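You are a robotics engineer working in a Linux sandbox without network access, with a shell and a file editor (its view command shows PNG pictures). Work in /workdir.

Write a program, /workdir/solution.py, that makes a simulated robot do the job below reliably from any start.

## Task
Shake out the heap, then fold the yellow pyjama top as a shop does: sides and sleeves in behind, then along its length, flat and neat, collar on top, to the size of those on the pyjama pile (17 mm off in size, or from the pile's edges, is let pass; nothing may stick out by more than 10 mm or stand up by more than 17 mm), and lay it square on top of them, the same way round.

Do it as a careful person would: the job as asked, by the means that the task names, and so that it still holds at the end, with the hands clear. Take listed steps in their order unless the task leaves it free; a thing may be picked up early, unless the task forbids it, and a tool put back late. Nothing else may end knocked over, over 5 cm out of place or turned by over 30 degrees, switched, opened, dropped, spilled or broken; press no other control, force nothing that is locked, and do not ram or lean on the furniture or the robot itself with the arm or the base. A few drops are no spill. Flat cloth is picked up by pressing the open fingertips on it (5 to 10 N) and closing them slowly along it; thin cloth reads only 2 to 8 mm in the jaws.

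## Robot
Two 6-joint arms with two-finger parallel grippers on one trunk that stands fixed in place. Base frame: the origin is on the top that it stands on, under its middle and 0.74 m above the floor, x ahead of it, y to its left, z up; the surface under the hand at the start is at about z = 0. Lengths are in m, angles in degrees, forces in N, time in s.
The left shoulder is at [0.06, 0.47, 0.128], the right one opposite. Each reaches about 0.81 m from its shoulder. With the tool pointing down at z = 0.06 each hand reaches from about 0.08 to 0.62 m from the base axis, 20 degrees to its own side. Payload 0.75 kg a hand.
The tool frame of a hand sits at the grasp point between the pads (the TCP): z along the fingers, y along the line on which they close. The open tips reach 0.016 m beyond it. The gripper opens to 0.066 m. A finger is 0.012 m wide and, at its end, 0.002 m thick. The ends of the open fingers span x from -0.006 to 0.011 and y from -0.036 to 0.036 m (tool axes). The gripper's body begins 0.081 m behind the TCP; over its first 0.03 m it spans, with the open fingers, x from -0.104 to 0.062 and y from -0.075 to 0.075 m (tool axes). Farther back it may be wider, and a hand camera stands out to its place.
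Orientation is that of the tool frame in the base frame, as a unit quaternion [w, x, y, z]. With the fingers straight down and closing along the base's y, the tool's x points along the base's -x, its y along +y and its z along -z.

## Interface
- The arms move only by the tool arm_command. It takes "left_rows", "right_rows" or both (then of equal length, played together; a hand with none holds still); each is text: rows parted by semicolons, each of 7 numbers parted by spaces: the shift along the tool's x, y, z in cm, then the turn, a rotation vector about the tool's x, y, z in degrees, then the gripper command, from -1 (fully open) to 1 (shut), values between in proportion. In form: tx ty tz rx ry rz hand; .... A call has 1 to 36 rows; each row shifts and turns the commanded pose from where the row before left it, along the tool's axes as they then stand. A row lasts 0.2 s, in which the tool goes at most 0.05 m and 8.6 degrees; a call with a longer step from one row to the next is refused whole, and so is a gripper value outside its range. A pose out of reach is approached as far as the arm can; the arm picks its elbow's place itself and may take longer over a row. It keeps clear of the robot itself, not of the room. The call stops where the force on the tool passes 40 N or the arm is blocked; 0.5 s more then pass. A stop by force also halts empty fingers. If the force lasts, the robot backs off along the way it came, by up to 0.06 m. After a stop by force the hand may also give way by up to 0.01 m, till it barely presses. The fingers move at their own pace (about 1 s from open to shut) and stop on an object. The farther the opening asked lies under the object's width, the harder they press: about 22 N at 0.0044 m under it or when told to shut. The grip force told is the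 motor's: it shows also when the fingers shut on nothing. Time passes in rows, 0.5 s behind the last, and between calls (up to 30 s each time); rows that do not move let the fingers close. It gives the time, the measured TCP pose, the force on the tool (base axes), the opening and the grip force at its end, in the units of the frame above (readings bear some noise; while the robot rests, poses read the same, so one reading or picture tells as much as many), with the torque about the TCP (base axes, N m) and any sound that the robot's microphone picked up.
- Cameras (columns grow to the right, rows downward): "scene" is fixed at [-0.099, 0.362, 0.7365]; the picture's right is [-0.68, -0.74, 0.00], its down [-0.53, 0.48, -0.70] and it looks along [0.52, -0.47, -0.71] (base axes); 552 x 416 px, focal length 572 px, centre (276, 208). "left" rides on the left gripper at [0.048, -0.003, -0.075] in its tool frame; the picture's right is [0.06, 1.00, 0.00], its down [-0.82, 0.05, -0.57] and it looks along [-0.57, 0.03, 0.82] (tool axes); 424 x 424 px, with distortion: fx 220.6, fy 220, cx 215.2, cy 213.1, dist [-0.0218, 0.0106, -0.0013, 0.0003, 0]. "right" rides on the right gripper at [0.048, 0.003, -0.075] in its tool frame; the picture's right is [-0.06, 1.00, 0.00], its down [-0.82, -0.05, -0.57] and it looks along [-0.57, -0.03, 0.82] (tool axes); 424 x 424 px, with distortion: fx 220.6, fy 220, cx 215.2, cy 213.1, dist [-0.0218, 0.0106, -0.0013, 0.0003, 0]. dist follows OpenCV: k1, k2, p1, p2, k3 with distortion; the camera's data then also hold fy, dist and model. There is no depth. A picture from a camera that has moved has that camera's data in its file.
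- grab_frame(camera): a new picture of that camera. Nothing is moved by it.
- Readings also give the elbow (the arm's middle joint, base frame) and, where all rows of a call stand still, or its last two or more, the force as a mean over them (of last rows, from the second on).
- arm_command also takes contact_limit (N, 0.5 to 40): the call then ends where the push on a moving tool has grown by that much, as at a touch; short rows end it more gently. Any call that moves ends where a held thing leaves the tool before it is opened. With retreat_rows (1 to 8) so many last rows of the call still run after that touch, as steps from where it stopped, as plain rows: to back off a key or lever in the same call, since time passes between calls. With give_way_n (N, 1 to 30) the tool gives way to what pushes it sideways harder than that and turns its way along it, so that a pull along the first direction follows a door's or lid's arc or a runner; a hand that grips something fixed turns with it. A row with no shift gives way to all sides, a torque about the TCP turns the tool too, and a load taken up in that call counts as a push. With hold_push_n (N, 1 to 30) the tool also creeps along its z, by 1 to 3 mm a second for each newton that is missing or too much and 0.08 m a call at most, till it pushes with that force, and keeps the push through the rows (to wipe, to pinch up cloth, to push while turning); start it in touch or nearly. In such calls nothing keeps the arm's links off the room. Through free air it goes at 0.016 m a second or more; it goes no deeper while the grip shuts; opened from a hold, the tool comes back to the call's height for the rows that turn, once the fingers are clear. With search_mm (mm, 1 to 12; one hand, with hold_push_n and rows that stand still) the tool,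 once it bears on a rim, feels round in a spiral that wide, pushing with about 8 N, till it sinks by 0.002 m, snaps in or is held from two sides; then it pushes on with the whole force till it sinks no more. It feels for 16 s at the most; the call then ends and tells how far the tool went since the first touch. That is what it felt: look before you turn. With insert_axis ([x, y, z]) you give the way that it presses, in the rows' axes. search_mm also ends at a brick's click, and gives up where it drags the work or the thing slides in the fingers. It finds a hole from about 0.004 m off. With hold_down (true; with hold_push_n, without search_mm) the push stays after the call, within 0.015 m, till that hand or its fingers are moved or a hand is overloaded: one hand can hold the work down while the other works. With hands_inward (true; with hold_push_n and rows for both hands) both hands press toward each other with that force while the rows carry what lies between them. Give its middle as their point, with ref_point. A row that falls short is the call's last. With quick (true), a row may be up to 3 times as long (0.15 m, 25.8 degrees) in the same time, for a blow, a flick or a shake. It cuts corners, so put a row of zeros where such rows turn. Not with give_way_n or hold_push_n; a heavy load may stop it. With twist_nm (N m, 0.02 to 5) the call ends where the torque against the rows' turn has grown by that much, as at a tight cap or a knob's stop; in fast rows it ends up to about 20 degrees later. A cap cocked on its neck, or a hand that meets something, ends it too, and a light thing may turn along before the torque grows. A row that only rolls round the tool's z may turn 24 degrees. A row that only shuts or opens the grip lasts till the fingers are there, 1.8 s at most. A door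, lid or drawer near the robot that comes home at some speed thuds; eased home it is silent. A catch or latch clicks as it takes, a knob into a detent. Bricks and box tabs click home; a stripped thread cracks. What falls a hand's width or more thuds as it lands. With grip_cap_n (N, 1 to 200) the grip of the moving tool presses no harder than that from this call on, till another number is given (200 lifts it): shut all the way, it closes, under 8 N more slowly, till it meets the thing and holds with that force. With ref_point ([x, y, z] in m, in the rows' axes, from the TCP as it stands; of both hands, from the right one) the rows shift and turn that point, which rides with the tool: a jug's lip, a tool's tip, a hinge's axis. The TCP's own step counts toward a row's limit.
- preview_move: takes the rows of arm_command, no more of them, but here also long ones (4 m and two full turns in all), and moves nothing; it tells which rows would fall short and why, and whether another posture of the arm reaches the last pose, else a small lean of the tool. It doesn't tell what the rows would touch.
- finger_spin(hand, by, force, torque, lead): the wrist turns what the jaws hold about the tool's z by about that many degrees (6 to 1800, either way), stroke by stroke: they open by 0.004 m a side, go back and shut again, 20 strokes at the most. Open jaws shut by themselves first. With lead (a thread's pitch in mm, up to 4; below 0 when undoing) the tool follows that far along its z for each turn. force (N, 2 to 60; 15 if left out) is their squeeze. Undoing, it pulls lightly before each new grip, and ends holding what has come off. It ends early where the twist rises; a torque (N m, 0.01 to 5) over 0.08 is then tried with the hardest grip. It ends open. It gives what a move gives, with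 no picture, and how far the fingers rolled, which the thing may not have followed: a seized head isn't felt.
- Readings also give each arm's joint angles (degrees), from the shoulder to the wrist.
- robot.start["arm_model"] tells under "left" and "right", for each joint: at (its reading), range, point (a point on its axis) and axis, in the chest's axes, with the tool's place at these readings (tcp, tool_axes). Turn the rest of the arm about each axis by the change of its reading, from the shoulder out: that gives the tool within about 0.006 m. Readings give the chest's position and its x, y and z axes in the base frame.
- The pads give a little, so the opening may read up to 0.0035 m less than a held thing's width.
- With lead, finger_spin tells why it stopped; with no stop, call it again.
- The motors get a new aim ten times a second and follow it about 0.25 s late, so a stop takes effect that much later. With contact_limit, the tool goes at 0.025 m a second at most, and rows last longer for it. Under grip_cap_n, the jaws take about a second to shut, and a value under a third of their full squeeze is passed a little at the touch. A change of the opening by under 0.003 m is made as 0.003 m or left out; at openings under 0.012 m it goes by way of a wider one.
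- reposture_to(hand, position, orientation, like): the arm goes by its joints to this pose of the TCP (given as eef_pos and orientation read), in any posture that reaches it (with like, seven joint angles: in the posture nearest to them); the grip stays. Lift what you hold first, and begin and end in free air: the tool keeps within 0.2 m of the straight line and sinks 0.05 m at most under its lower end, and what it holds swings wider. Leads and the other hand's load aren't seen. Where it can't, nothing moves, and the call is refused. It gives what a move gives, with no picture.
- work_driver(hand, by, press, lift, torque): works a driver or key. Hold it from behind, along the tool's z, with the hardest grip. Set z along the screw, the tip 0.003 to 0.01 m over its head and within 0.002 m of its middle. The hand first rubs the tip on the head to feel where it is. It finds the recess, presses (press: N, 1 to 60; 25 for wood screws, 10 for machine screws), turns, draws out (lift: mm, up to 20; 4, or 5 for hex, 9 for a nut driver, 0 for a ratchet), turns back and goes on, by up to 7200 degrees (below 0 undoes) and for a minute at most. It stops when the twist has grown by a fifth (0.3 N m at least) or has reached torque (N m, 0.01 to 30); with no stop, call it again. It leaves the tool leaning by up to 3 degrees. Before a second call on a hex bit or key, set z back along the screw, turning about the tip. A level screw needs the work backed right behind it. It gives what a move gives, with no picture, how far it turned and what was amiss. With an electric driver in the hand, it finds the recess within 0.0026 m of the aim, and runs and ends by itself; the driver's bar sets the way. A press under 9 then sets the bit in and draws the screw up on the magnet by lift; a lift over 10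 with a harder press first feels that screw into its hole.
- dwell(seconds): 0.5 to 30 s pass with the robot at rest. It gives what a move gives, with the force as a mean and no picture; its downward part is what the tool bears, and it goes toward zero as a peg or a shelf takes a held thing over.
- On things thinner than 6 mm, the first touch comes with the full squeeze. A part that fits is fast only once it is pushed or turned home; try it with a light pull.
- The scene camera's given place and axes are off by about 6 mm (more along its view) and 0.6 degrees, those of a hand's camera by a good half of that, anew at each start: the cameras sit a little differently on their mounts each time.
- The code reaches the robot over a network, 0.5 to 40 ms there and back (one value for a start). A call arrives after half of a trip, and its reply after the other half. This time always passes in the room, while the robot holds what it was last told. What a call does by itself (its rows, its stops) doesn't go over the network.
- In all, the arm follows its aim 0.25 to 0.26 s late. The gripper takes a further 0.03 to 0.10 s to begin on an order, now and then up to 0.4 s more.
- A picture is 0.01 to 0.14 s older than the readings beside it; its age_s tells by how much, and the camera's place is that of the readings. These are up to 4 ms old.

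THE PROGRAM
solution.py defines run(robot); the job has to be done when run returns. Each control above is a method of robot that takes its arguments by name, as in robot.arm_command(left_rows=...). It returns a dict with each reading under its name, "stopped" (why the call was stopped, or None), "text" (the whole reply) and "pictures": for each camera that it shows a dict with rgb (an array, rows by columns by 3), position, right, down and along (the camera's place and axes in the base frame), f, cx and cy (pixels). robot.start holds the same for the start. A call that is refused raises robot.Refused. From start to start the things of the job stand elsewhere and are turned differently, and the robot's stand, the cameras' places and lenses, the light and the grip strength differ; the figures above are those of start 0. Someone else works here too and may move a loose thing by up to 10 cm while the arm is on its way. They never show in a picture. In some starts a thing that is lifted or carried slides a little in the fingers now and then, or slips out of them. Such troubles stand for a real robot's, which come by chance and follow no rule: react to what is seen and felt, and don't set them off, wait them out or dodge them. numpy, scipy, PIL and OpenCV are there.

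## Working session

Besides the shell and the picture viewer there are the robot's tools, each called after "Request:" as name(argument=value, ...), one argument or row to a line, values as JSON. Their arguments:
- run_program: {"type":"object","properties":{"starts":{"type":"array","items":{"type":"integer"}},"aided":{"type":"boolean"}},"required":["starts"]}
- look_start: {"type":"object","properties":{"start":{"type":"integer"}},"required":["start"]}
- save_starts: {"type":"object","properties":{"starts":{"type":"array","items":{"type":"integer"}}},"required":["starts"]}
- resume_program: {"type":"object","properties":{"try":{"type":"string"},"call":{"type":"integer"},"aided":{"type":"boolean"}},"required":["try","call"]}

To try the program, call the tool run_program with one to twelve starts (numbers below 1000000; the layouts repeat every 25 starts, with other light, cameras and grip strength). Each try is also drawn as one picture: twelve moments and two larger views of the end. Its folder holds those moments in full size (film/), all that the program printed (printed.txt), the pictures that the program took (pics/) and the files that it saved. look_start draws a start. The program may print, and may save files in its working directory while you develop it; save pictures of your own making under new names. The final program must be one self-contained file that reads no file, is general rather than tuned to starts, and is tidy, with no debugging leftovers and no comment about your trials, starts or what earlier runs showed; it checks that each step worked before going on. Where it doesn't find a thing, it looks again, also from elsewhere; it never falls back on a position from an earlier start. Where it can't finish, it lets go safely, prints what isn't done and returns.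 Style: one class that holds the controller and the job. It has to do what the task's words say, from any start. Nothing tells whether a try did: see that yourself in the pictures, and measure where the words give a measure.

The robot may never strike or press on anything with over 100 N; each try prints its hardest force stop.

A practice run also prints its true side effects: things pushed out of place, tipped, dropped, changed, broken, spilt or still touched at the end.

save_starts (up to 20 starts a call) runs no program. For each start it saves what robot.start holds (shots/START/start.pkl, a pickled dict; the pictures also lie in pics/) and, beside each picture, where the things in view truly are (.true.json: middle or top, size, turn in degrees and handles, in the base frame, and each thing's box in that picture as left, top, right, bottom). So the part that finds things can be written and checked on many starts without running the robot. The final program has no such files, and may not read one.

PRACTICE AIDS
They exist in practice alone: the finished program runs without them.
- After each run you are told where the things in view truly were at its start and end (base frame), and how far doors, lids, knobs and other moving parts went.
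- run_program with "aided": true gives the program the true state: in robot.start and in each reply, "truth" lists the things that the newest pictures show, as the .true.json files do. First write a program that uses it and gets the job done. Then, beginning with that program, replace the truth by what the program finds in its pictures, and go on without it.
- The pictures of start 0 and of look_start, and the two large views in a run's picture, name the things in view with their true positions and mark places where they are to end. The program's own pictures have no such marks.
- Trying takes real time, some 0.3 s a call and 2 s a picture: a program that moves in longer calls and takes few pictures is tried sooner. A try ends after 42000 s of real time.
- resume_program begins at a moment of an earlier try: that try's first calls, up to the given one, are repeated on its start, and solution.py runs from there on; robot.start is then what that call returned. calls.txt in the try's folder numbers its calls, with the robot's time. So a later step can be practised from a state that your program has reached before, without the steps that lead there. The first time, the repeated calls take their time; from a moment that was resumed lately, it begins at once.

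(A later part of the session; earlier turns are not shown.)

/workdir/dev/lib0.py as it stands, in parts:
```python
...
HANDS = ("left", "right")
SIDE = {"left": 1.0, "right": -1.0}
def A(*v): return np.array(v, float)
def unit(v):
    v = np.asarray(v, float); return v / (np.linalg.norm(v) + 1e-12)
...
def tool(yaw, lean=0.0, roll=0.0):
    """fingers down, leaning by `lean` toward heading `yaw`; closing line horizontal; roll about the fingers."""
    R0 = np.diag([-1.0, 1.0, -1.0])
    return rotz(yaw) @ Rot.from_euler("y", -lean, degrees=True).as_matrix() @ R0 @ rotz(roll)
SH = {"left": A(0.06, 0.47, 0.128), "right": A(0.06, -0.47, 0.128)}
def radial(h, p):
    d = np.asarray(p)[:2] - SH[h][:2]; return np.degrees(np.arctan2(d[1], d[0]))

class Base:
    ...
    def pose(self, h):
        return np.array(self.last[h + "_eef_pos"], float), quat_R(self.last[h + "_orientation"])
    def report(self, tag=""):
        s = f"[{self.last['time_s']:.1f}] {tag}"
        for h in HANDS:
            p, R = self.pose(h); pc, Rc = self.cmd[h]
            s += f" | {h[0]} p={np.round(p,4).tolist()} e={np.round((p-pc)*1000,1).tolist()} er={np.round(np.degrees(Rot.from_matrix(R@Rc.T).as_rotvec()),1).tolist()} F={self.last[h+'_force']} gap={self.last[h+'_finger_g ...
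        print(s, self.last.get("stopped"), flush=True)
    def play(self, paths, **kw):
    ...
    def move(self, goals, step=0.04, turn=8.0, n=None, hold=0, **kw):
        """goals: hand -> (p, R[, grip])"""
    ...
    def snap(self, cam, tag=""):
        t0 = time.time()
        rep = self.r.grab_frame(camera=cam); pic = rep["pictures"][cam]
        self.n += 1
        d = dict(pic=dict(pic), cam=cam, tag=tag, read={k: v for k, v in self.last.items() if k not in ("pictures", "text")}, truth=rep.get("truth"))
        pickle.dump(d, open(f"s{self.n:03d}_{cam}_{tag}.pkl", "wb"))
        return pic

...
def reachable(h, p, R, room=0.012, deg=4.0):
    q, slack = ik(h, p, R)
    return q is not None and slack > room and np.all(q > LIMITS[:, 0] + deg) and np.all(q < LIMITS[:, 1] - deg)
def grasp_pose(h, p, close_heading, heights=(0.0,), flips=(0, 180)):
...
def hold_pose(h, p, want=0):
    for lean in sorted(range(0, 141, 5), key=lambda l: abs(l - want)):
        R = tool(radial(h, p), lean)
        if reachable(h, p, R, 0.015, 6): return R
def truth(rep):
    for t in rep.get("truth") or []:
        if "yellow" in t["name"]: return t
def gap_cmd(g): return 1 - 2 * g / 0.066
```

```bash
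cd /workdir/dev && cat > e2.py <<'EOF'
def pinch(b, spec, opening=0.05, push=7, slow=4):
    """spec: hand -> (xy, close heading)"""
    Rs = {h: grasp_pose(h, A(*xy, 0.016), ch, (0, 0.1)) for h, (xy, ch) in spec.items()}
    g = gap_cmd(opening)
    tip = {h: A(*xy, 0.0) - 0.016 * Rs[h][:, 2] for h, (xy, ch) in spec.items()}
    b.move({h: (tip[h] + A(0, 0, 0.12), Rs[h], g) for h in spec}, step=0.05, turn=8.5); b.report("above")
    for h in spec: b.snap(h, "above")
    b.move({h: (tip[h] + A(0, 0, 0.012), Rs[h], g) for h in spec}); b.report("near")
    b.move({h: (None, None) for h in spec}, n=5, hold_push_n=push); b.report("pressed"); print(b.last["text"][:600], b.dt)
    for h in spec: b.snap(h, "pressed")
    paths = {h: [(b.cmd[h][0] + b.cmd[h][1][:, 0] * 0.0003 * (i % 2), b.cmd[h][1], g + (1 - g) * min(1, (i + 1) / slow)) for i in range(slow + 3)] for h in spec}
    b.play(paths, hold_push_n=push); b.report("closed"); print(b.dt)
    for h in spec: b.snap(h, "closed")
    b.move({h: (None, None) for h in spec}); b.report("zero")
    for h in spec: b.cmd[h] = b.pose(h)

def run(robot):
    b = Base(robot); b.report("start"); T0 = time.time()
    key = round(robot.start["left_eef_pos"][0], 4)
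    L = (A(0.228, 0.135), 10); Rr = (A(0.352, -0.028), 40)
    if key == 0.3538:
        pinch(b, {"left": L, "right": Rr}, slow=6)
        pl, pr = A(0.33, 0.17, 0.3), A(0.33, -0.12, 0.3)
        b.move({"left": (pl, hold_pose("left", pl, 30)), "right": (pr, hold_pose("right", pr, 30))}); b.report("lift"); b.snap("scene", "lift"); print(truth(b.last))
        pl, pr = A(0.33, 0.25, 0.52), A(0.33, -0.25, 0.52)
        b.move({"left": (pl, hold_pose("left", pl, 40)), "right": (pr, hold_pose("right", pr, 40))}); b.report("lift2"); b.snap("scene", "lift2"); print(truth(b.last))
    elif key == 0.302:
        b.move({"right": (A(0.3, -0.3, 0.25), tool(30, 0))})
        pinch(b, {"left": L}, slow=1)
        pl = A(0.33, 0.17, 0.7)
        b.move({"left": (pl, hold_pose("left", pl)), "right": (A(0.33, -0.25, 0.3), tool(60, 75))}); b.report("lift"); b.snap("scene", "lift"); b.snap("right", "lift"); print(truth(b.last))
    else:
        b.move({"left": (A(0.3, 0.3, 0.25), tool(-30, 0))})
        pinch(b, {"right": (Rr[0], 130)}, opening=0.035, slow=3)
        pl = A(0.33, -0.17, 0.7)
        b.move({"right": (pl, hold_pose("right", pl)), "left": (A(0.33, 0.25, 0.3), tool(-60, 75))}); b.report("lift"); b.snap("scene", "lift"); b.snap("left", "lift"); print(truth(b.last))
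    print("real", time.time() - T0)
EOF
cat lib0.py e2.py > ../solution.py
```

```text
(no output)
```

Request:
run_program(
  starts=[0,10,14],
  aided=true,
)

```text
start 0: the program ran to its end; ended at 22 s after 15 calls; force stops 0; side effects: pj top is still touched; picture: runs/005_start0/film.png
truly, at the start (base frame, m): yellow pyjama top middle [0.288, 0.057, 0.032], its own corners (two of the hem, then the upper outer ends) [[0.209, 0.053, 0.001], [0.281, 0.062, 0.001], [0.337, -0.041, 0.001], [0.233, 0.134, 0.001]], the middle of its top edge [0.372, 0.035, 0.005], 20% lying open; folded pyjama top middle [0.374, -0.37, 0.031], turned -88.0 degrees; folded pyjama top middle [0.384, -0.365, 0.01], turned -91.0 degrees
truly, at the end (base frame, m): yellow pyjama top middle [0.345, -0.218, 0.287], its own corners (two of the hem, then the upper outer ends) [[0.385, -0.144, 0.08], [0.273, -0.13, 0.252], [0.35, -0.236, 0.491], [0.327, -0.23, 0.084]], the middle of its top edge [0.302, -0.282, 0.306], 12% lying open
.1, -0.2, -0.6] F=[3.7, 0.5, -0.4] gap=0.0506 None
[7.1] pressed | l p=[0.2303, 0.131, 0.0343] e=[2.3, -4.0, 6.3] er=[-0.8, -1.0, -0.9] F=[-1.8, 0.5, 7.0] gap=0.051 | r p=[0.3572, -0.0285, 0.0237] e=[5.2, -0.5, -4.3] er=[0.7, -0.7, -0.6] F=[0.7, -0.1, 7.5] gap=0.0488 None
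time_s: 7.1
left_eef_pos: [0.2303, 0.131, 0.0343]
left_orientation: [0.011, 0.649, 0.761, 0.0]
left_force: [-1.8, 0.5, 7.0]
left_mean force: [-1.72, -1.3, 5.46]
left_torque: [-0.48, -0.47, -0.25]
left_finger_gap: 0.051
left_gripper_force: 0.1
left_joint angles: [63.6, 13.7, 0.0, 111.1, -0.6, 54.0, -17.1]
left_elbow: [0.1171, 0.3549, 0.405]
right_eef_pos: [0.3572, -0.0285, 0.0237]
right_orientation: [-0.008, 0.904, -0.427, 0.003]
right_force: [0.7, -0.1, 7.5]
right_mean force: [2.23, 1.08, 3.3]
right_torque: [-0.4, 0.24, -0.12]
right_finger_gap: 0.0488
right_gripper_force: 0.2
right_joint angle 65.70571184158325
[16.1] closed | l p=[0.2293, 0.1289, 0.0217] e=[1.3, -6.1, -6.3] er=[-1.3, -1.0, -1.7] F=[-4.8, -0.8, 8.5] gap=0.0 | r p=[0.3588, -0.0278, 0.0218] e=[6.8, 0.2, -6.2] er=[1.1, -1.1, -1.2] F=[1.9, 1.2, 8.1] gap=0.004 None
304.59655690193176
[16.9] zero | l p=[0.2292, 0.1289, 0.0215] e=[1.2, -6.1, -6.5] er=[-1.3, -1.0, -1.7] F=[-2.5, -2.2, 7.1] gap=0.0 | r p=[0.3588, -0.0278, 0.0218] e=[6.8, 0.2, -6.2] er=[1.1, -1.1, -1.2] F=[1.9, 1.1, 9.0] gap=0.004 None
[19.7] lift | l p=[0.3338, 0.1714, 0.2775] e=[3.8, 1.4, -22.5] er=[2.6, 1.9, 1.4] F=[-0.3, -0.1, -2.2] gap=0.0 | r p=[0.3332, -0.1152, 0.2774] e=[3.2, 4.8, -22.6] er=[-2.3, 2.1, 1.7] F=[-0.5, 0.7, -2.6] gap=0.0037 None
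{'name': 'yellow pyjama top', 'centre': [0.3, -0.014, 0.091], 'corners': [[0.203, 0.049, 0.014], [0.344, -0.12, 0.089], [0.38, -0.037, 0.034], [0.283, 0.141, 0.004]], 'top_z': 0.286, 'own_corners': [[0.219, 0.052, 0.002], [0.347, -0.05, 0.005], [0.341, -0.099, 0.248], [0.286, 0.114, 0.001]], 'lies_open': 0.22, 'neck': [0.357, -0.079, 0.051]}
[21.7] lift2 | l p=[0.3303, 0.2491, 0.5126] e=[0.3, -0.9, -7.4] er=[1.1, 0.9, 1.6] F=[-3.5, 1.7, -6.4] gap=0.0 | r p=[0.3342, -0.2471, 0.5145] e=[4.2, 2.9, -5.5] er=[-0.5, 0.8, 1.5] F=[-2.4, -1.6, -7.0] gap=0.0037 None
{'name': 'yellow pyjama top', 'centre': [0.345, -0.215, 0.288], 'corners': [[0.279, -0.121, 0.252], [0.302, -0.3, 0.259], [0.393, -0.27, 0.163], [0.381, -0.128, 0.088]], 'top_z': 0.527, 'own_corners': [[0.374, -0.132, 0.083], [0.271, -0.13, 0.253], [0.35, -0.235, 0.491], [0.328, -0.226, 0.084]], 'lies_open': 0.12, 'neck': [0.293, -0.27, 0.305]}
real 553.957590341568

start 10: the program ran to its end; ended at 18 s after 12 calls; force stops 0; side effects: pj top is still touched; picture: runs/005_start10/film.png
truly, at the start (base frame, m): yellow pyjama top middle [0.288, 0.057, 0.032], its own corners (two of the hem, then the upper outer ends) [[0.209, 0.053, 0.001], [0.281, 0.062, 0.001], [0.337, -0.041, 0.001], [0.233, 0.134, 0.001]], the middle of its top edge [0.372, 0.035, 0.005], 20% lying open; folded pyjama top middle [0.398, -0.376, 0.031], turned -75.0 degrees; folded pyjama top middle [0.407, -0.364, 0.01], turned -77.0 degrees
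truly, at the end (base frame, m): yellow pyjama top middle [0.359, 0.142, 0.454], its own corners (two of the hem, then the upper outer ends) [[0.376, 0.199, 0.396], [0.328, 0.087, 0.23], [0.367, 0.15, 0.253], [0.347, 0.161, 0.693]], the middle of its top edge [0.439, 0.16, 0.476], 13% lying open; folded pyjama top middle [0.398, -0.376, 0.031], turned -75.0 degrees; folded pyjama top middle [0.407, -0.364, 0.01], turned -77.0 degrees
, 0.2775] e=[0.0, 0.0, 0.0] er=[0.0, 0.0, 0.0] F=[-0.2, -0.4, -1.0] gap=0.066 | r p=[0.2823, -0.0674, 0.2711] e=[0.0, 0.0, 0.0] er=[0.0, 0.0, 0.0] F=[-0.2, 0.2, -1.0] gap=0.066 None
[4.3] above | l p=[0.2297, 0.1353, 0.1435] e=[1.7, 0.3, 7.5] er=[-0.4, -0.5, 0.6] F=[1.2, -0.4, 1.5] gap=0.0499 | r p=[0.3006, -0.2993, 0.2466] e=[0.6, 0.7, -3.4] er=[-0.0, 0.9, -0.3] F=[2.9, 2.1, 1.2] gap=0.066 None
[5.5] near | l p=[0.2304, 0.1316, 0.0365] e=[2.4, -3.4, 8.5] er=[-0.4, -0.5, -0.0] F=[0.6, -0.9, 2.5] gap=0.0499 | r p=[0.3005, -0.2995, 0.2466] e=[0.5, 0.5, -3.4] er=[-0.0, 0.9, -0.3] F=[2.0, 2.2, 1.2] gap=0.066 None
[7.0] pressed | l p=[0.2304, 0.1312, 0.0195] e=[2.4, -3.8, -8.5] er=[-0.4, -0.5, -0.0] F=[0.7, -0.7, 2.4] gap=0.0499 | r p=[0.3004, -0.2996, 0.2466] e=[0.4, 0.4, -3.4] er=[-0.0, 0.9, -0.3] F=[2.6, 2.0, 0.9] gap=0.066 None
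time_s: 7.0
left_eef_pos: [0.2304, 0.1312, 0.0195]
left_orientation: [0.006, 0.643, 0.766, 0.0]
left_force: [0.7, -0.7, 2.4]
left_mean force: [0.35, -0.66, 1.91]
left_torque: [0.11, 0.08, 0.03]
left_finger_gap: 0.0499
left_gripper_force: 0.1
left_joint angles: [63.4, 15.6, 0.0, 111.6, -0.4, 52.2, -16.4]
left_elbow: [0.1221, 0.346, 0.4009]
right_eef_pos: [0.3004, -0.2996, 0.2466]
right_orientation: [-0.008, -0.256, 0.967, 0.002]
right_force: [2.6, 2.0, 0.9]
right_mean force: [2.43, 1.79, 1.19]
right_torque: [-0.07, 0.06, -0.01]
right_finger_gap: 0.066
right_gripper_force: 0.1
right_joint angles 37.51240658760071
[13.2] closed | l p=[0.2335, 0.1312, 0.0179] e=[5.6, -4.1, -10.1] er=[-0.6, -1.1, -0.2] F=[1.8, -1.4, 9.0] gap=0.0039 | r p=[0.3003, -0.3, 0.247] e=[0.3, 0.0, -3.0] er=[0.0, 0.8, -0.5] F=[1.4, 2.1, 0.5] gap=0.066 None
181.31724858283997
[14.0] zero | l p=[0.2335, 0.1312, 0.0179] e=[5.6, -4.1, -10.1] er=[-0.6, -1.1, -0.2] F=[3.3, -0.5, 9.3] gap=0.0039 | r p=[0.3003, -0.3001, 0.2471] e=[0.3, -0.1, -2.9] er=[0.0, 0.8, -0.5] F=[1.6, 0.4, 0.3] gap=0.066 None
[18.1] lift | l p=[0.3349, 0.1679, 0.6902] e=[4.9, -2.1, -9.8] er=[1.1, 1.5, -0.1] F=[-1.9, 2.3, -6.1] gap=0.0039 | r p=[0.3271, -0.2524, 0.3056] e=[-2.9, -2.4, 5.6] er=[0.5, -0.7, 0.2] F=[-0.1, 0.7, 2.4] gap=0.066 None
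{'name': 'yellow pyjama top', 'centre': [0.358, 0.142, 0.453], 'corners': [[0.289, 0.102, 0.273], [0.438, 0.083, 0.323], [0.459, 0.155, 0.435], [0.29, 0.202, 0.361]], 'top_z': 0.701, 'own_corners': [[0.38, 0.196, 0.395], [0.319, 0.088, 0.23], [0.368, 0.146, 0.253], [0.347, 0.161, 0.692]], 'lies_open': 0.13, 'neck': [0.441, 0.158, 0.476]}
real 384.37493896484375

start 14: the program ran to its end; ended at 13 s after 12 calls; force stops 0; side effects: pj top is still touched; picture: runs/005_start14/film.png
truly, at the start (base frame, m): yellow pyjama top middle [0.288, 0.057, 0.032], its own corners (two of the hem, then the upper outer ends) [[0.209, 0.053, 0.001], [0.281, 0.062, 0.001], [0.337, -0.041, 0.001], [0.233, 0.134, 0.001]], the middle of its top edge [0.372, 0.035, 0.005], 20% lying open; folded pyjama top middle [0.287, -0.399, 0.031], turned -70.0 degrees; folded pyjama top middle [0.295, -0.389, 0.01], turned -72.0 degrees
truly, at the end (base frame, m): yellow pyjama top middle [0.349, -0.144, 0.448], its own corners (two of the hem, then the upper outer ends) [[0.351, -0.209, 0.237], [0.411, -0.12, 0.395], [0.348, -0.164, 0.685], [0.368, -0.103, 0.245]], the middle of its top edge [0.387, -0.182, 0.458], 10% lying open
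, 0.2771] e=[0.0, 0.0, 0.0] er=[0.0, 0.0, 0.0] F=[0.6, -1.1, -0.4] gap=0.0659 | r p=[0.3509, -0.0507, 0.2358] e=[0.0, 0.0, 0.0] er=[0.0, 0.0, 0.0] F=[-0.6, -0.4, 0.6] gap=0.0659 None
[2.9] above | l p=[0.3001, 0.2978, 0.2451] e=[0.1, -2.2, -4.9] er=[0.3, 0.7, 0.2] F=[2.4, -2.9, 0.8] gap=0.0659 | r p=[0.3532, -0.0286, 0.1316] e=[1.2, -0.6, -4.4] er=[-0.4, 0.4, -0.6] F=[2.2, 4.2, 2.5] gap=0.035 None
[4.0] near | l p=[0.3, 0.298, 0.2451] e=[0.0, -2.0, -4.9] er=[0.3, 0.7, 0.3] F=[1.9, -3.6, 1.5] gap=0.0659 | r p=[0.3531, -0.0263, 0.0393] e=[1.1, 1.7, 11.3] er=[0.8, -0.5, -0.2] F=[1.1, 1.8, 1.8] gap=0.035 None
[5.5] pressed | l p=[0.2999, 0.2981, 0.245] e=[-0.1, -1.9, -5.0] er=[0.3, 0.7, 0.3] F=[3.1, -1.5, 3.3] gap=0.0659 | r p=[0.3531, -0.0257, 0.0234] e=[1.1, 2.3, -4.6] er=[1.1, -0.6, -0.2] F=[0.3, 0.2, 2.6] gap=0.035 None
time_s: 5.5
left_eef_pos: [0.2999, 0.2981, 0.245]
left_orientation: [-0.007, 0.256, 0.967, 0.001]
left_force: [3.1, -1.5, 3.3]
left_mean force: [2.57, -2.2, 1.54]
left_torque: [0.03, 0.05, 0.02]
left_finger_gap: 0.0659
left_gripper_force: 0.1
left_joint angles: [35.5, -11.6, 0.0, 99.5, 0.2, 92.9, 5.8]
left_elbow: [0.0581, 0.4709, 0.434]
right_eef_pos: [0.3531, -0.0257, 0.0234]
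right_orientation: [0.008, -0.34, 0.94, 0.007]
right_force: [0.3, 0.2, 2.6]
right_mean force: [0.66, 0.98, 1.88]
right_torque: [-0.07, 0.1, -0.02]
right_finger_gap: 0.035
right_gripper_force: 0.2
right_joint angles: [56. 42.309242486953735
[8.3] closed | l p=[0.2995, 0.2984, 0.2451] e=[-0.5, -1.6, -4.9] er=[0.3, 0.6, 0.3] F=[1.1, -2.2, 2.0] gap=0.0659 | r p=[0.3522, -0.0233, 0.0218] e=[0.4, 4.9, -6.2] er=[1.4, -0.7, -0.0] F=[-1.0, 0.5, 7.8] gap=0.0027 None
95.05075716972351
[9.0] zero | l p=[0.2995, 0.2985, 0.2451] e=[-0.5, -1.5, -4.9] er=[0.3, 0.6, 0.3] F=[1.8, -1.9, -0.1] gap=0.0659 | r p=[0.3522, -0.0233, 0.0217] e=[0.4, 4.9, -6.3] er=[1.4, -0.7, -0.0] F=[0.3, 0.5, 9.5] gap=0.0027 None
[13.3] lift | l p=[0.3285, 0.2514, 0.305] e=[-1.5, 1.4, 5.0] er=[-0.5, -0.8, 0.1] F=[0.2, -0.9, 1.7] gap=0.0659 | r p=[0.3317, -0.1658, 0.6917] e=[1.7, 4.2, -8.3] er=[-1.1, 0.7, 0.3] F=[-2.4, -1.4, -6.2] gap=0.0027 None
{'name': 'yellow pyjama top', 'centre': [0.35, -0.147, 0.448], 'corners': [[0.25, -0.141, 0.329], [0.359, -0.221, 0.254], [0.433, -0.13, 0.374], [0.353, -0.094, 0.252]], 'top_z': 0.7, 'own_corners': [[0.352, -0.213, 0.238], [0.412, -0.124, 0.395], [0.348, -0.164, 0.685], [0.37, -0.107, 0.244]], 'lies_open': 0.1, 'neck': [0.387, -0.185, 0.458]}
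real 292.12765765190125
```

```bash
ls -la --time-style=full-iso /workdir/runs/*/s0*.pkl | awk '{print $7,$9}' | tail -32
```

```text
08:10:53.534115551 /workdir/runs/004_start0/s001_left_v.pkl
08:10:53.921050178 /workdir/runs/004_start0/s002_right_v.pkl
08:10:54.260220933 /workdir/runs/004_start0/s003_scene_v.pkl
08:10:56.960189997 /workdir/runs/004_start0/s004_right_pile.pkl
08:11:00.956010671 /workdir/runs/004_start0/s005_left_above.pkl
08:11:22.934075071 /workdir/runs/004_start0/s006_left_down.pkl
08:11:24.762079205 /workdir/runs/004_start0/s007_scene_down.pkl
08:15:49.238994225 /workdir/runs/004_start0/s008_left_closed.pkl
08:16:36.754874040 /workdir/runs/004_start0/s009_scene_up.pkl
08:18:05.591793427 /workdir/runs/004_start0/s010_scene_up2.pkl
08:18:07.135514697 /workdir/runs/004_start0/s011_right_up2.pkl
08:25:17.095310306 /workdir/runs/005_start0/s001_left_above.pkl
08:25:17.697662663 /workdir/runs/005_start0/s002_right_above.pkl
08:26:35.057760889 /workdir/runs/005_start0/s003_left_pressed.pkl
08:26:37.580333228 /workdir/runs/005_start0/s004_right_pressed.pkl
08:31:45.650660518 /workdir/runs/005_start0/s005_left_closed.pkl
08:31:48.291558073 /workdir/runs/005_start0/s006_right_closed.pkl
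08:33:34.582922698 /workdir/runs/005_start0/s007_scene_lift.pkl
08:34:26.092910205 /workdir/runs/005_start0/s008_scene_lift2.pkl
08:25:17.062898914 /workdir/runs/005_start10/s001_left_above.pkl
08:26:03.352935275 /workdir/runs/005_start10/s002_left_pressed.pkl
08:29:07.004847257 /workdir/runs/005_start10/s003_left_closed.pkl
08:31:34.758548257 /workdir/runs/005_start10/s004_scene_lift.pkl
08:31:36.515332765 /workdir/runs/005_start10/s005_right_lift.pkl
08:25:15.748466489 /workdir/runs/005_start14/s001_right_above.pkl
08:26:07.715592516 /workdir/runs/005_start14/s002_right_pressed.pkl
08:27:43.595375328 /workdir/runs/005_start14/s003_right_closed.pkl
08:30:02.973537477 /workdir/runs/005_start14/s004_scene_lift.pkl
08:30:04.262614588 /workdir/runs/005_start14/s005_left_lift.pkl
```

```bash
cd /workdir/runs; python3 ../dev/vw.py 4 0.9 005_start0/s003* 005_start0/s005* 005_start0/s004* 005_start0/s006* 005_start10/s002* 005_start10/s003* 005_start14/s002* 005_start14/s003* 005_start10/s004* 005_start10/s005* 005_start14/s004* 005_start14/s005*
```

```text
(no output)
```

View /workdir/pics/v.png

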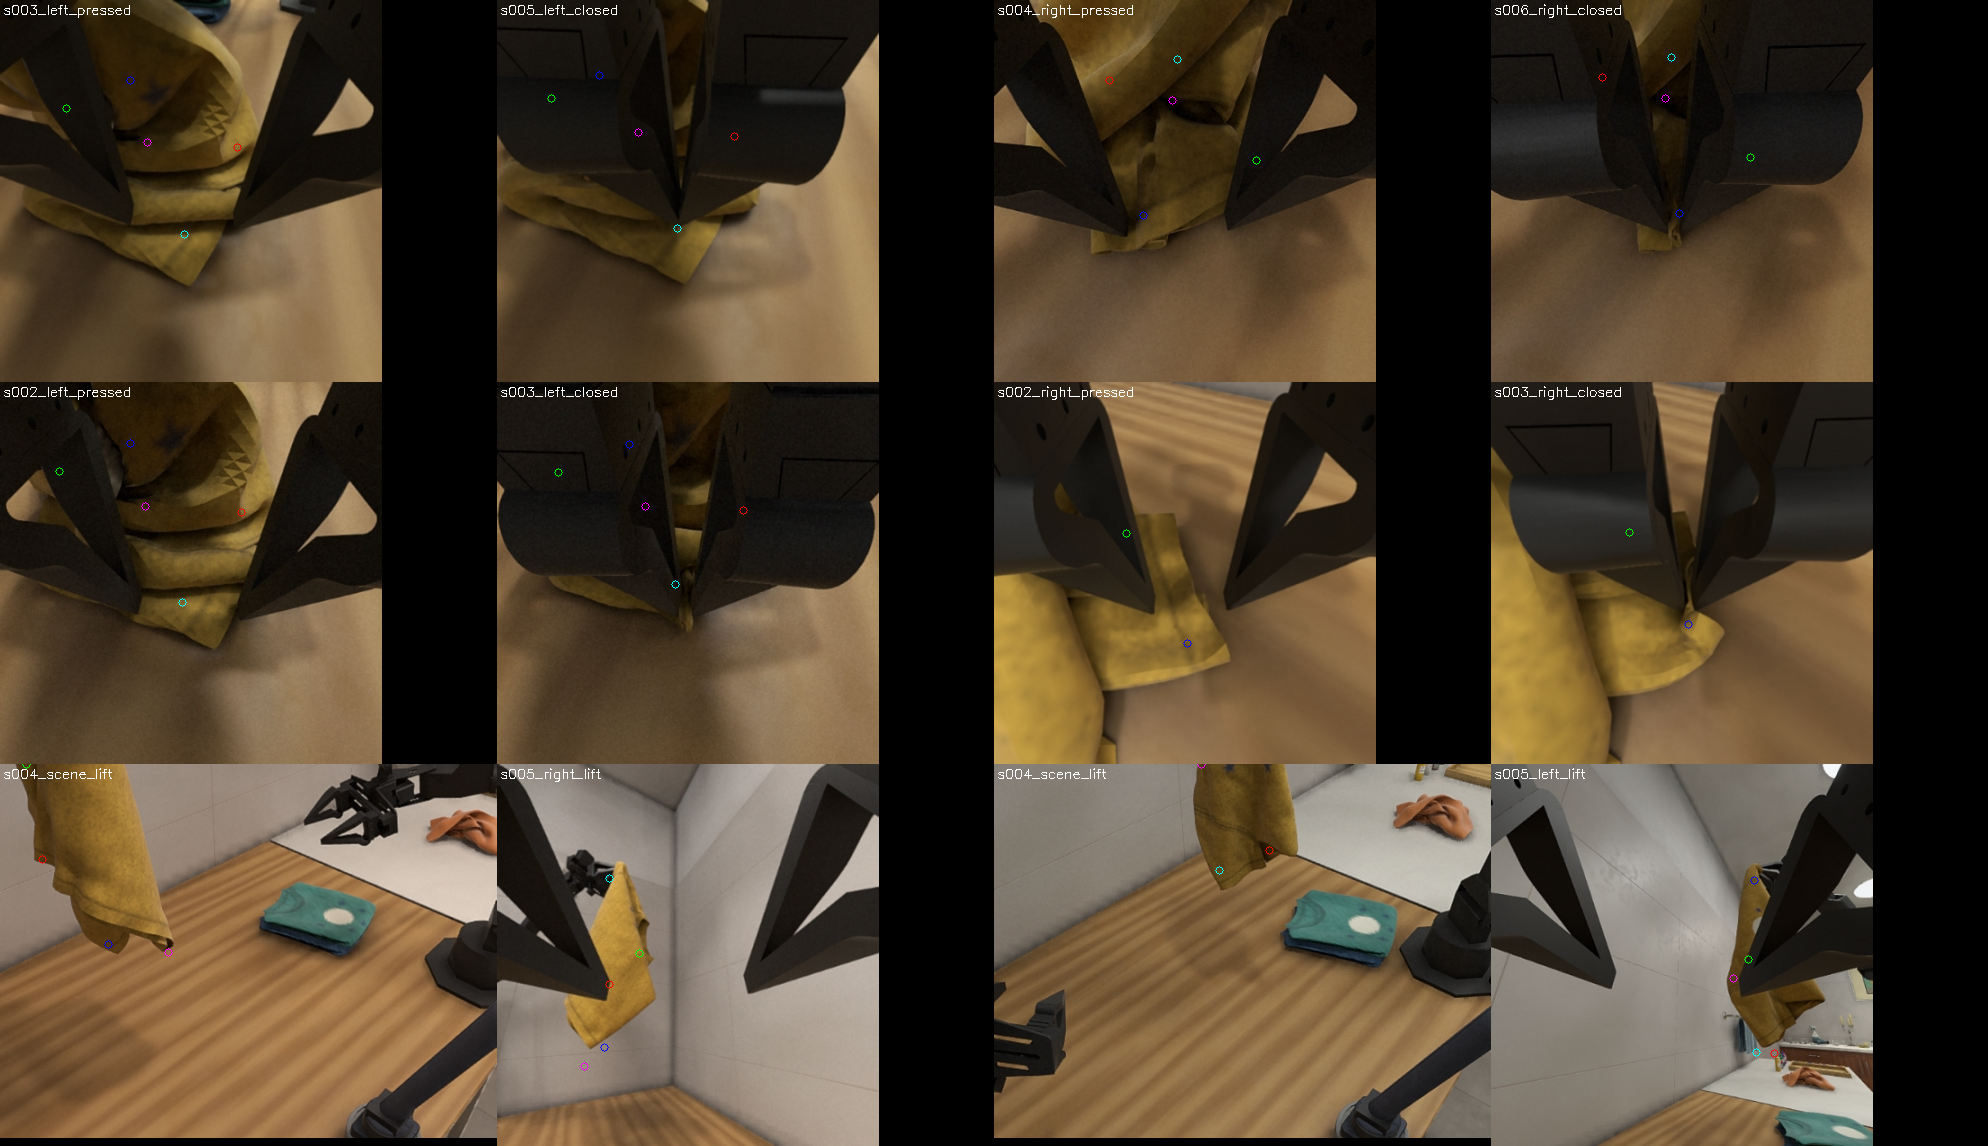

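```bash
cd /workdir/dev && cat > e3.py <<'EOF'
def line(h, pts, step=0.04, want=0, g=1.0):
    out = []
    for a, c in zip(pts[:-1], pts[1:]):
        n = int(np.ceil(np.linalg.norm(c - a) / step))
        out += [a + (c - a) * (i + 1) / n for i in range(n)]
    return out
def view_pose(h, p, target):
    z = unit(np.asarray(target) - p); r = radial(h, p)
    x = -A(np.cos(np.radians(r)), np.sin(np.radians(r)), 0); x = unit(x - z * (x @ z))
    return np.stack([x, np.cross(z, x), z], 1)
def overview(b, c, tag):
    goals = {}
    for h in HANDS:
        p = A(c[0] - 0.08, c[1] + SIDE[h] * 0.22, 0.40)
        for k in range(12):
            R = view_pose(h, p, A(c[0], c[1], 0))
            if reachable(h, p, R): break
            p = p + 0.02 * unit(SH[h] + A(0, 0, 0.1) - p)
        goals[h] = (p, R, -1)
    b.move(goals, step=0.05, turn=8.5, hold=1); b.report("overview")
    for c in ("left", "right", "scene"): b.snap(c, tag)
    print(truth(b.last))
def run(robot):
    b = Base(robot); b.report("start"); T0 = time.time()
    print(robot.preview_move(left_rows="0 0 0 0 0 0 1", right_rows="0 0 0 0 0 0 1")["text"])
    key = round(robot.start["time_s"])
    if key == 18:
        p = A(0.36, -0.02, 0.52)
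        b.move({"left": (p, hold_pose("left", p)), "right": (A(0.3, -0.4, 0.3), tool(30, 30))}, hold=2); b.snap("scene", "a")
        p = A(0.36, 0.0, 0.42); b.move({"left": (p, hold_pose("left", p))})
        p = A(0.36, 0.44, 0.04); b.move({"left": (p, tool(-45, 10))}); b.snap("scene", "b")
        b.move({"left": (None, None, -1)})
        overview(b, (0.38, 0.2), "laid")
    elif key == 13:
        p = A(0.55, -0.1, 0.50)
        b.move({"right": (p, hold_pose("right", p)), "left": (A(0.3, 0.4, 0.3), tool(-30, 30))}, hold=2); b.snap("scene", "a")
        p = A(0.52, -0.08, 0.42); b.move({"right": (p, hold_pose("right", p))})
        p = A(0.14, 0.1, 0.04); b.move({"right": (p, hold_pose("right", p, 30))}); b.snap("scene", "b")
        b.move({"right": (None, None, -1)})
        overview(b, (0.35, 0.0), "laid")
    print("real", time.time() - T0)
EOF
cat lib0.py e3.py > ../solution.py; tail -2 ../runs/005_start1[04]/calls.txt
```

```text
tail: option used in invalid context -- 2
```

Request:
resume_program(
  try="runs/005_start10",
  call=10,
  aided=true,
)

```text
start 10: the program ran to its end; ended at 30 s after 11 calls; force stops 0; side effects: none; picture: runs/006_start10/film.png
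truly, at the start (base frame, m): yellow pyjama top middle [0.288, 0.057, 0.032], its own corners (two of the hem, then the upper outer ends) [[0.209, 0.053, 0.001], [0.281, 0.062, 0.001], [0.337, -0.041, 0.001], [0.233, 0.134, 0.001]], the middle of its top edge [0.372, 0.035, 0.005], 20% lying open; folded pyjama top middle [0.398, -0.376, 0.031], turned -75.0 degrees; folded pyjama top middle [0.407, -0.364, 0.01], turned -77.0 degrees
truly, at the end (base frame, m): yellow pyjama top middle [0.367, 0.18, 0.015], its own corners (two of the hem, then the upper outer ends) [[0.358, 0.175, 0.002], [0.332, -0.054, 0.005], [0.378, 0.033, 0.001], [0.37, 0.421, 0.031]], the middle of its top edge [0.419, 0.227, 0.003], 39% lying open
[18.1] start | l p=[0.335, 0.1678, 0.69] e=[0.0, 0.0, 0.0] er=[0.0, 0.0, 0.0] F=[-1.5, 2.1, -4.7] gap=0.0039 | r p=[0.327, -0.2521, 0.3057] e=[0.0, 0.0, 0.0] er=[0.0, 0.0, 0.0] F=[0.0, 0.7, 2.3] gap=0.066 None
every row is in reach
[29.6] overview | l p=[0.3021, 0.419, 0.3996] e=[2.1, -1.0, -0.4] er=[-1.1, -0.8, 0.1] F=[-2.2, -0.5, -3.3] gap=0.0658 | r p=[0.2946, -0.0396, 0.3908] e=[3.5, -2.9, -2.8] er=[-0.4, 0.2, -0.5] F=[-1.9, -2.8, -1.4] gap=0.066 None
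{'name': 'yellow pyjama top', 'centre': [0.367, 0.18, 0.015], 'corners': [[0.357, 0.438, 0.025], [0.332, -0.054, 0.005], [0.46, 0.032, 0.009], [0.367, 0.436, 0.025]], 'top_z': 0.038, 'own_corners': [[0.358, 0.175, 0.002], [0.332, -0.054, 0.005], [0.378, 0.033, 0.001], [0.37, 0.421, 0.031]], 'lies_open': 0.39, 'neck': [0.419, 0.227, 0.003]}
real 205.62616968154907
```

Request:
resume_program(
  try="runs/005_start14",
  call=10,
  aided=true,
)

```text
start 14: the program ran to its end; ended at 25 s after 11 calls; force stops 0; side effects: none; picture: runs/007_start14/film.png
truly, at the start (base frame, m): yellow pyjama top middle [0.288, 0.057, 0.032], its own corners (two of the hem, then the upper outer ends) [[0.209, 0.053, 0.001], [0.281, 0.062, 0.001], [0.337, -0.041, 0.001], [0.233, 0.134, 0.001]], the middle of its top edge [0.372, 0.035, 0.005], 20% lying open; folded pyjama top middle [0.287, -0.399, 0.031], turned -70.0 degrees; folded pyjama top middle [0.295, -0.389, 0.01], turned -72.0 degrees
truly, at the end (base frame, m): yellow pyjama top middle [0.365, 0.025, 0.013], its own corners (two of the hem, then the upper outer ends) [[0.521, -0.13, 0.002], [0.439, 0.057, 0.014], [0.156, 0.072, 0.03], [0.567, 0.025, 0.005]], the middle of its top edge [0.359, -0.005, 0.038], 41% lying open; folded pyjama top middle [0.287, -0.399, 0.031], turned -70.0 degrees; folded pyjama top middle [0.295, -0.389, 0.01], turned -72.0 degrees
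[13.3] start | l p=[0.3286, 0.2514, 0.3049] e=[0.0, 0.0, 0.0] er=[0.0, 0.0, 0.0] F=[0.5, -0.8, 1.5] gap=0.0659 | r p=[0.3316, -0.1659, 0.6919] e=[0.0, 0.0, 0.0] er=[0.0, 0.0, 0.0] F=[-2.3, -2.0, -5.9] gap=0.0027 None
every row is in reach
[25.0] overview | l p=[0.2706, 0.2221, 0.3968] e=[0.6, 2.1, -3.2] er=[0.3, 0.3, 0.1] F=[-2.4, 1.9, -3.7] gap=0.0659 | r p=[0.2766, -0.2145, 0.3946] e=[6.6, 5.5, -5.4] er=[-0.4, 0.7, -0.1] F=[0.3, -0.3, -2.7] gap=0.0659 None
{'name': 'yellow pyjama top', 'centre': [0.365, 0.025, 0.013], 'corners': [[0.135, 0.064, 0.011], [0.512, -0.135, 0.002], [0.561, 0.047, 0.013], [0.14, 0.108, 0.01]], 'top_z': 0.058, 'own_corners': [[0.521, -0.13, 0.002], [0.439, 0.057, 0.014], [0.156, 0.072, 0.03], [0.567, 0.025, 0.005]], 'lies_open': 0.41, 'neck': [0.359, -0.005, 0.038]}
real 264.681120634079
```

```bash
ls -la --time-style=full-iso /workdir/runs/00[6-9]*/s0*.pkl | awk '{print $7,$9}' | tail -32
```

```text
08:44:43.374954671 /workdir/runs/006_start10/s001_scene_a.pkl
08:46:45.223731444 /workdir/runs/006_start10/s002_scene_b.pkl
08:47:19.729906002 /workdir/runs/006_start10/s003_left_laid.pkl
08:47:20.301610104 /workdir/runs/006_start10/s004_right_laid.pkl
08:47:20.918743184 /workdir/runs/006_start10/s005_scene_laid.pkl
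08:53:06.125343211 /workdir/runs/007_start14/s001_scene_a.pkl
08:55:14.503661839 /workdir/runs/007_start14/s002_scene_b.pkl
08:56:33.611639969 /workdir/runs/007_start14/s003_left_laid.pkl
08:56:34.044669304 /workdir/runs/007_start14/s004_right_laid.pkl
08:56:34.465520671 /workdir/runs/007_start14/s005_scene_laid.pkl
```

```bash
cd /workdir/runs; python3 ../dev/vw.py 3 1.1 006*/s003* 006*/s004* 006*/s005* 007*/s003* 007*/s004* 007*/s005*
```

```text
(no output)
```

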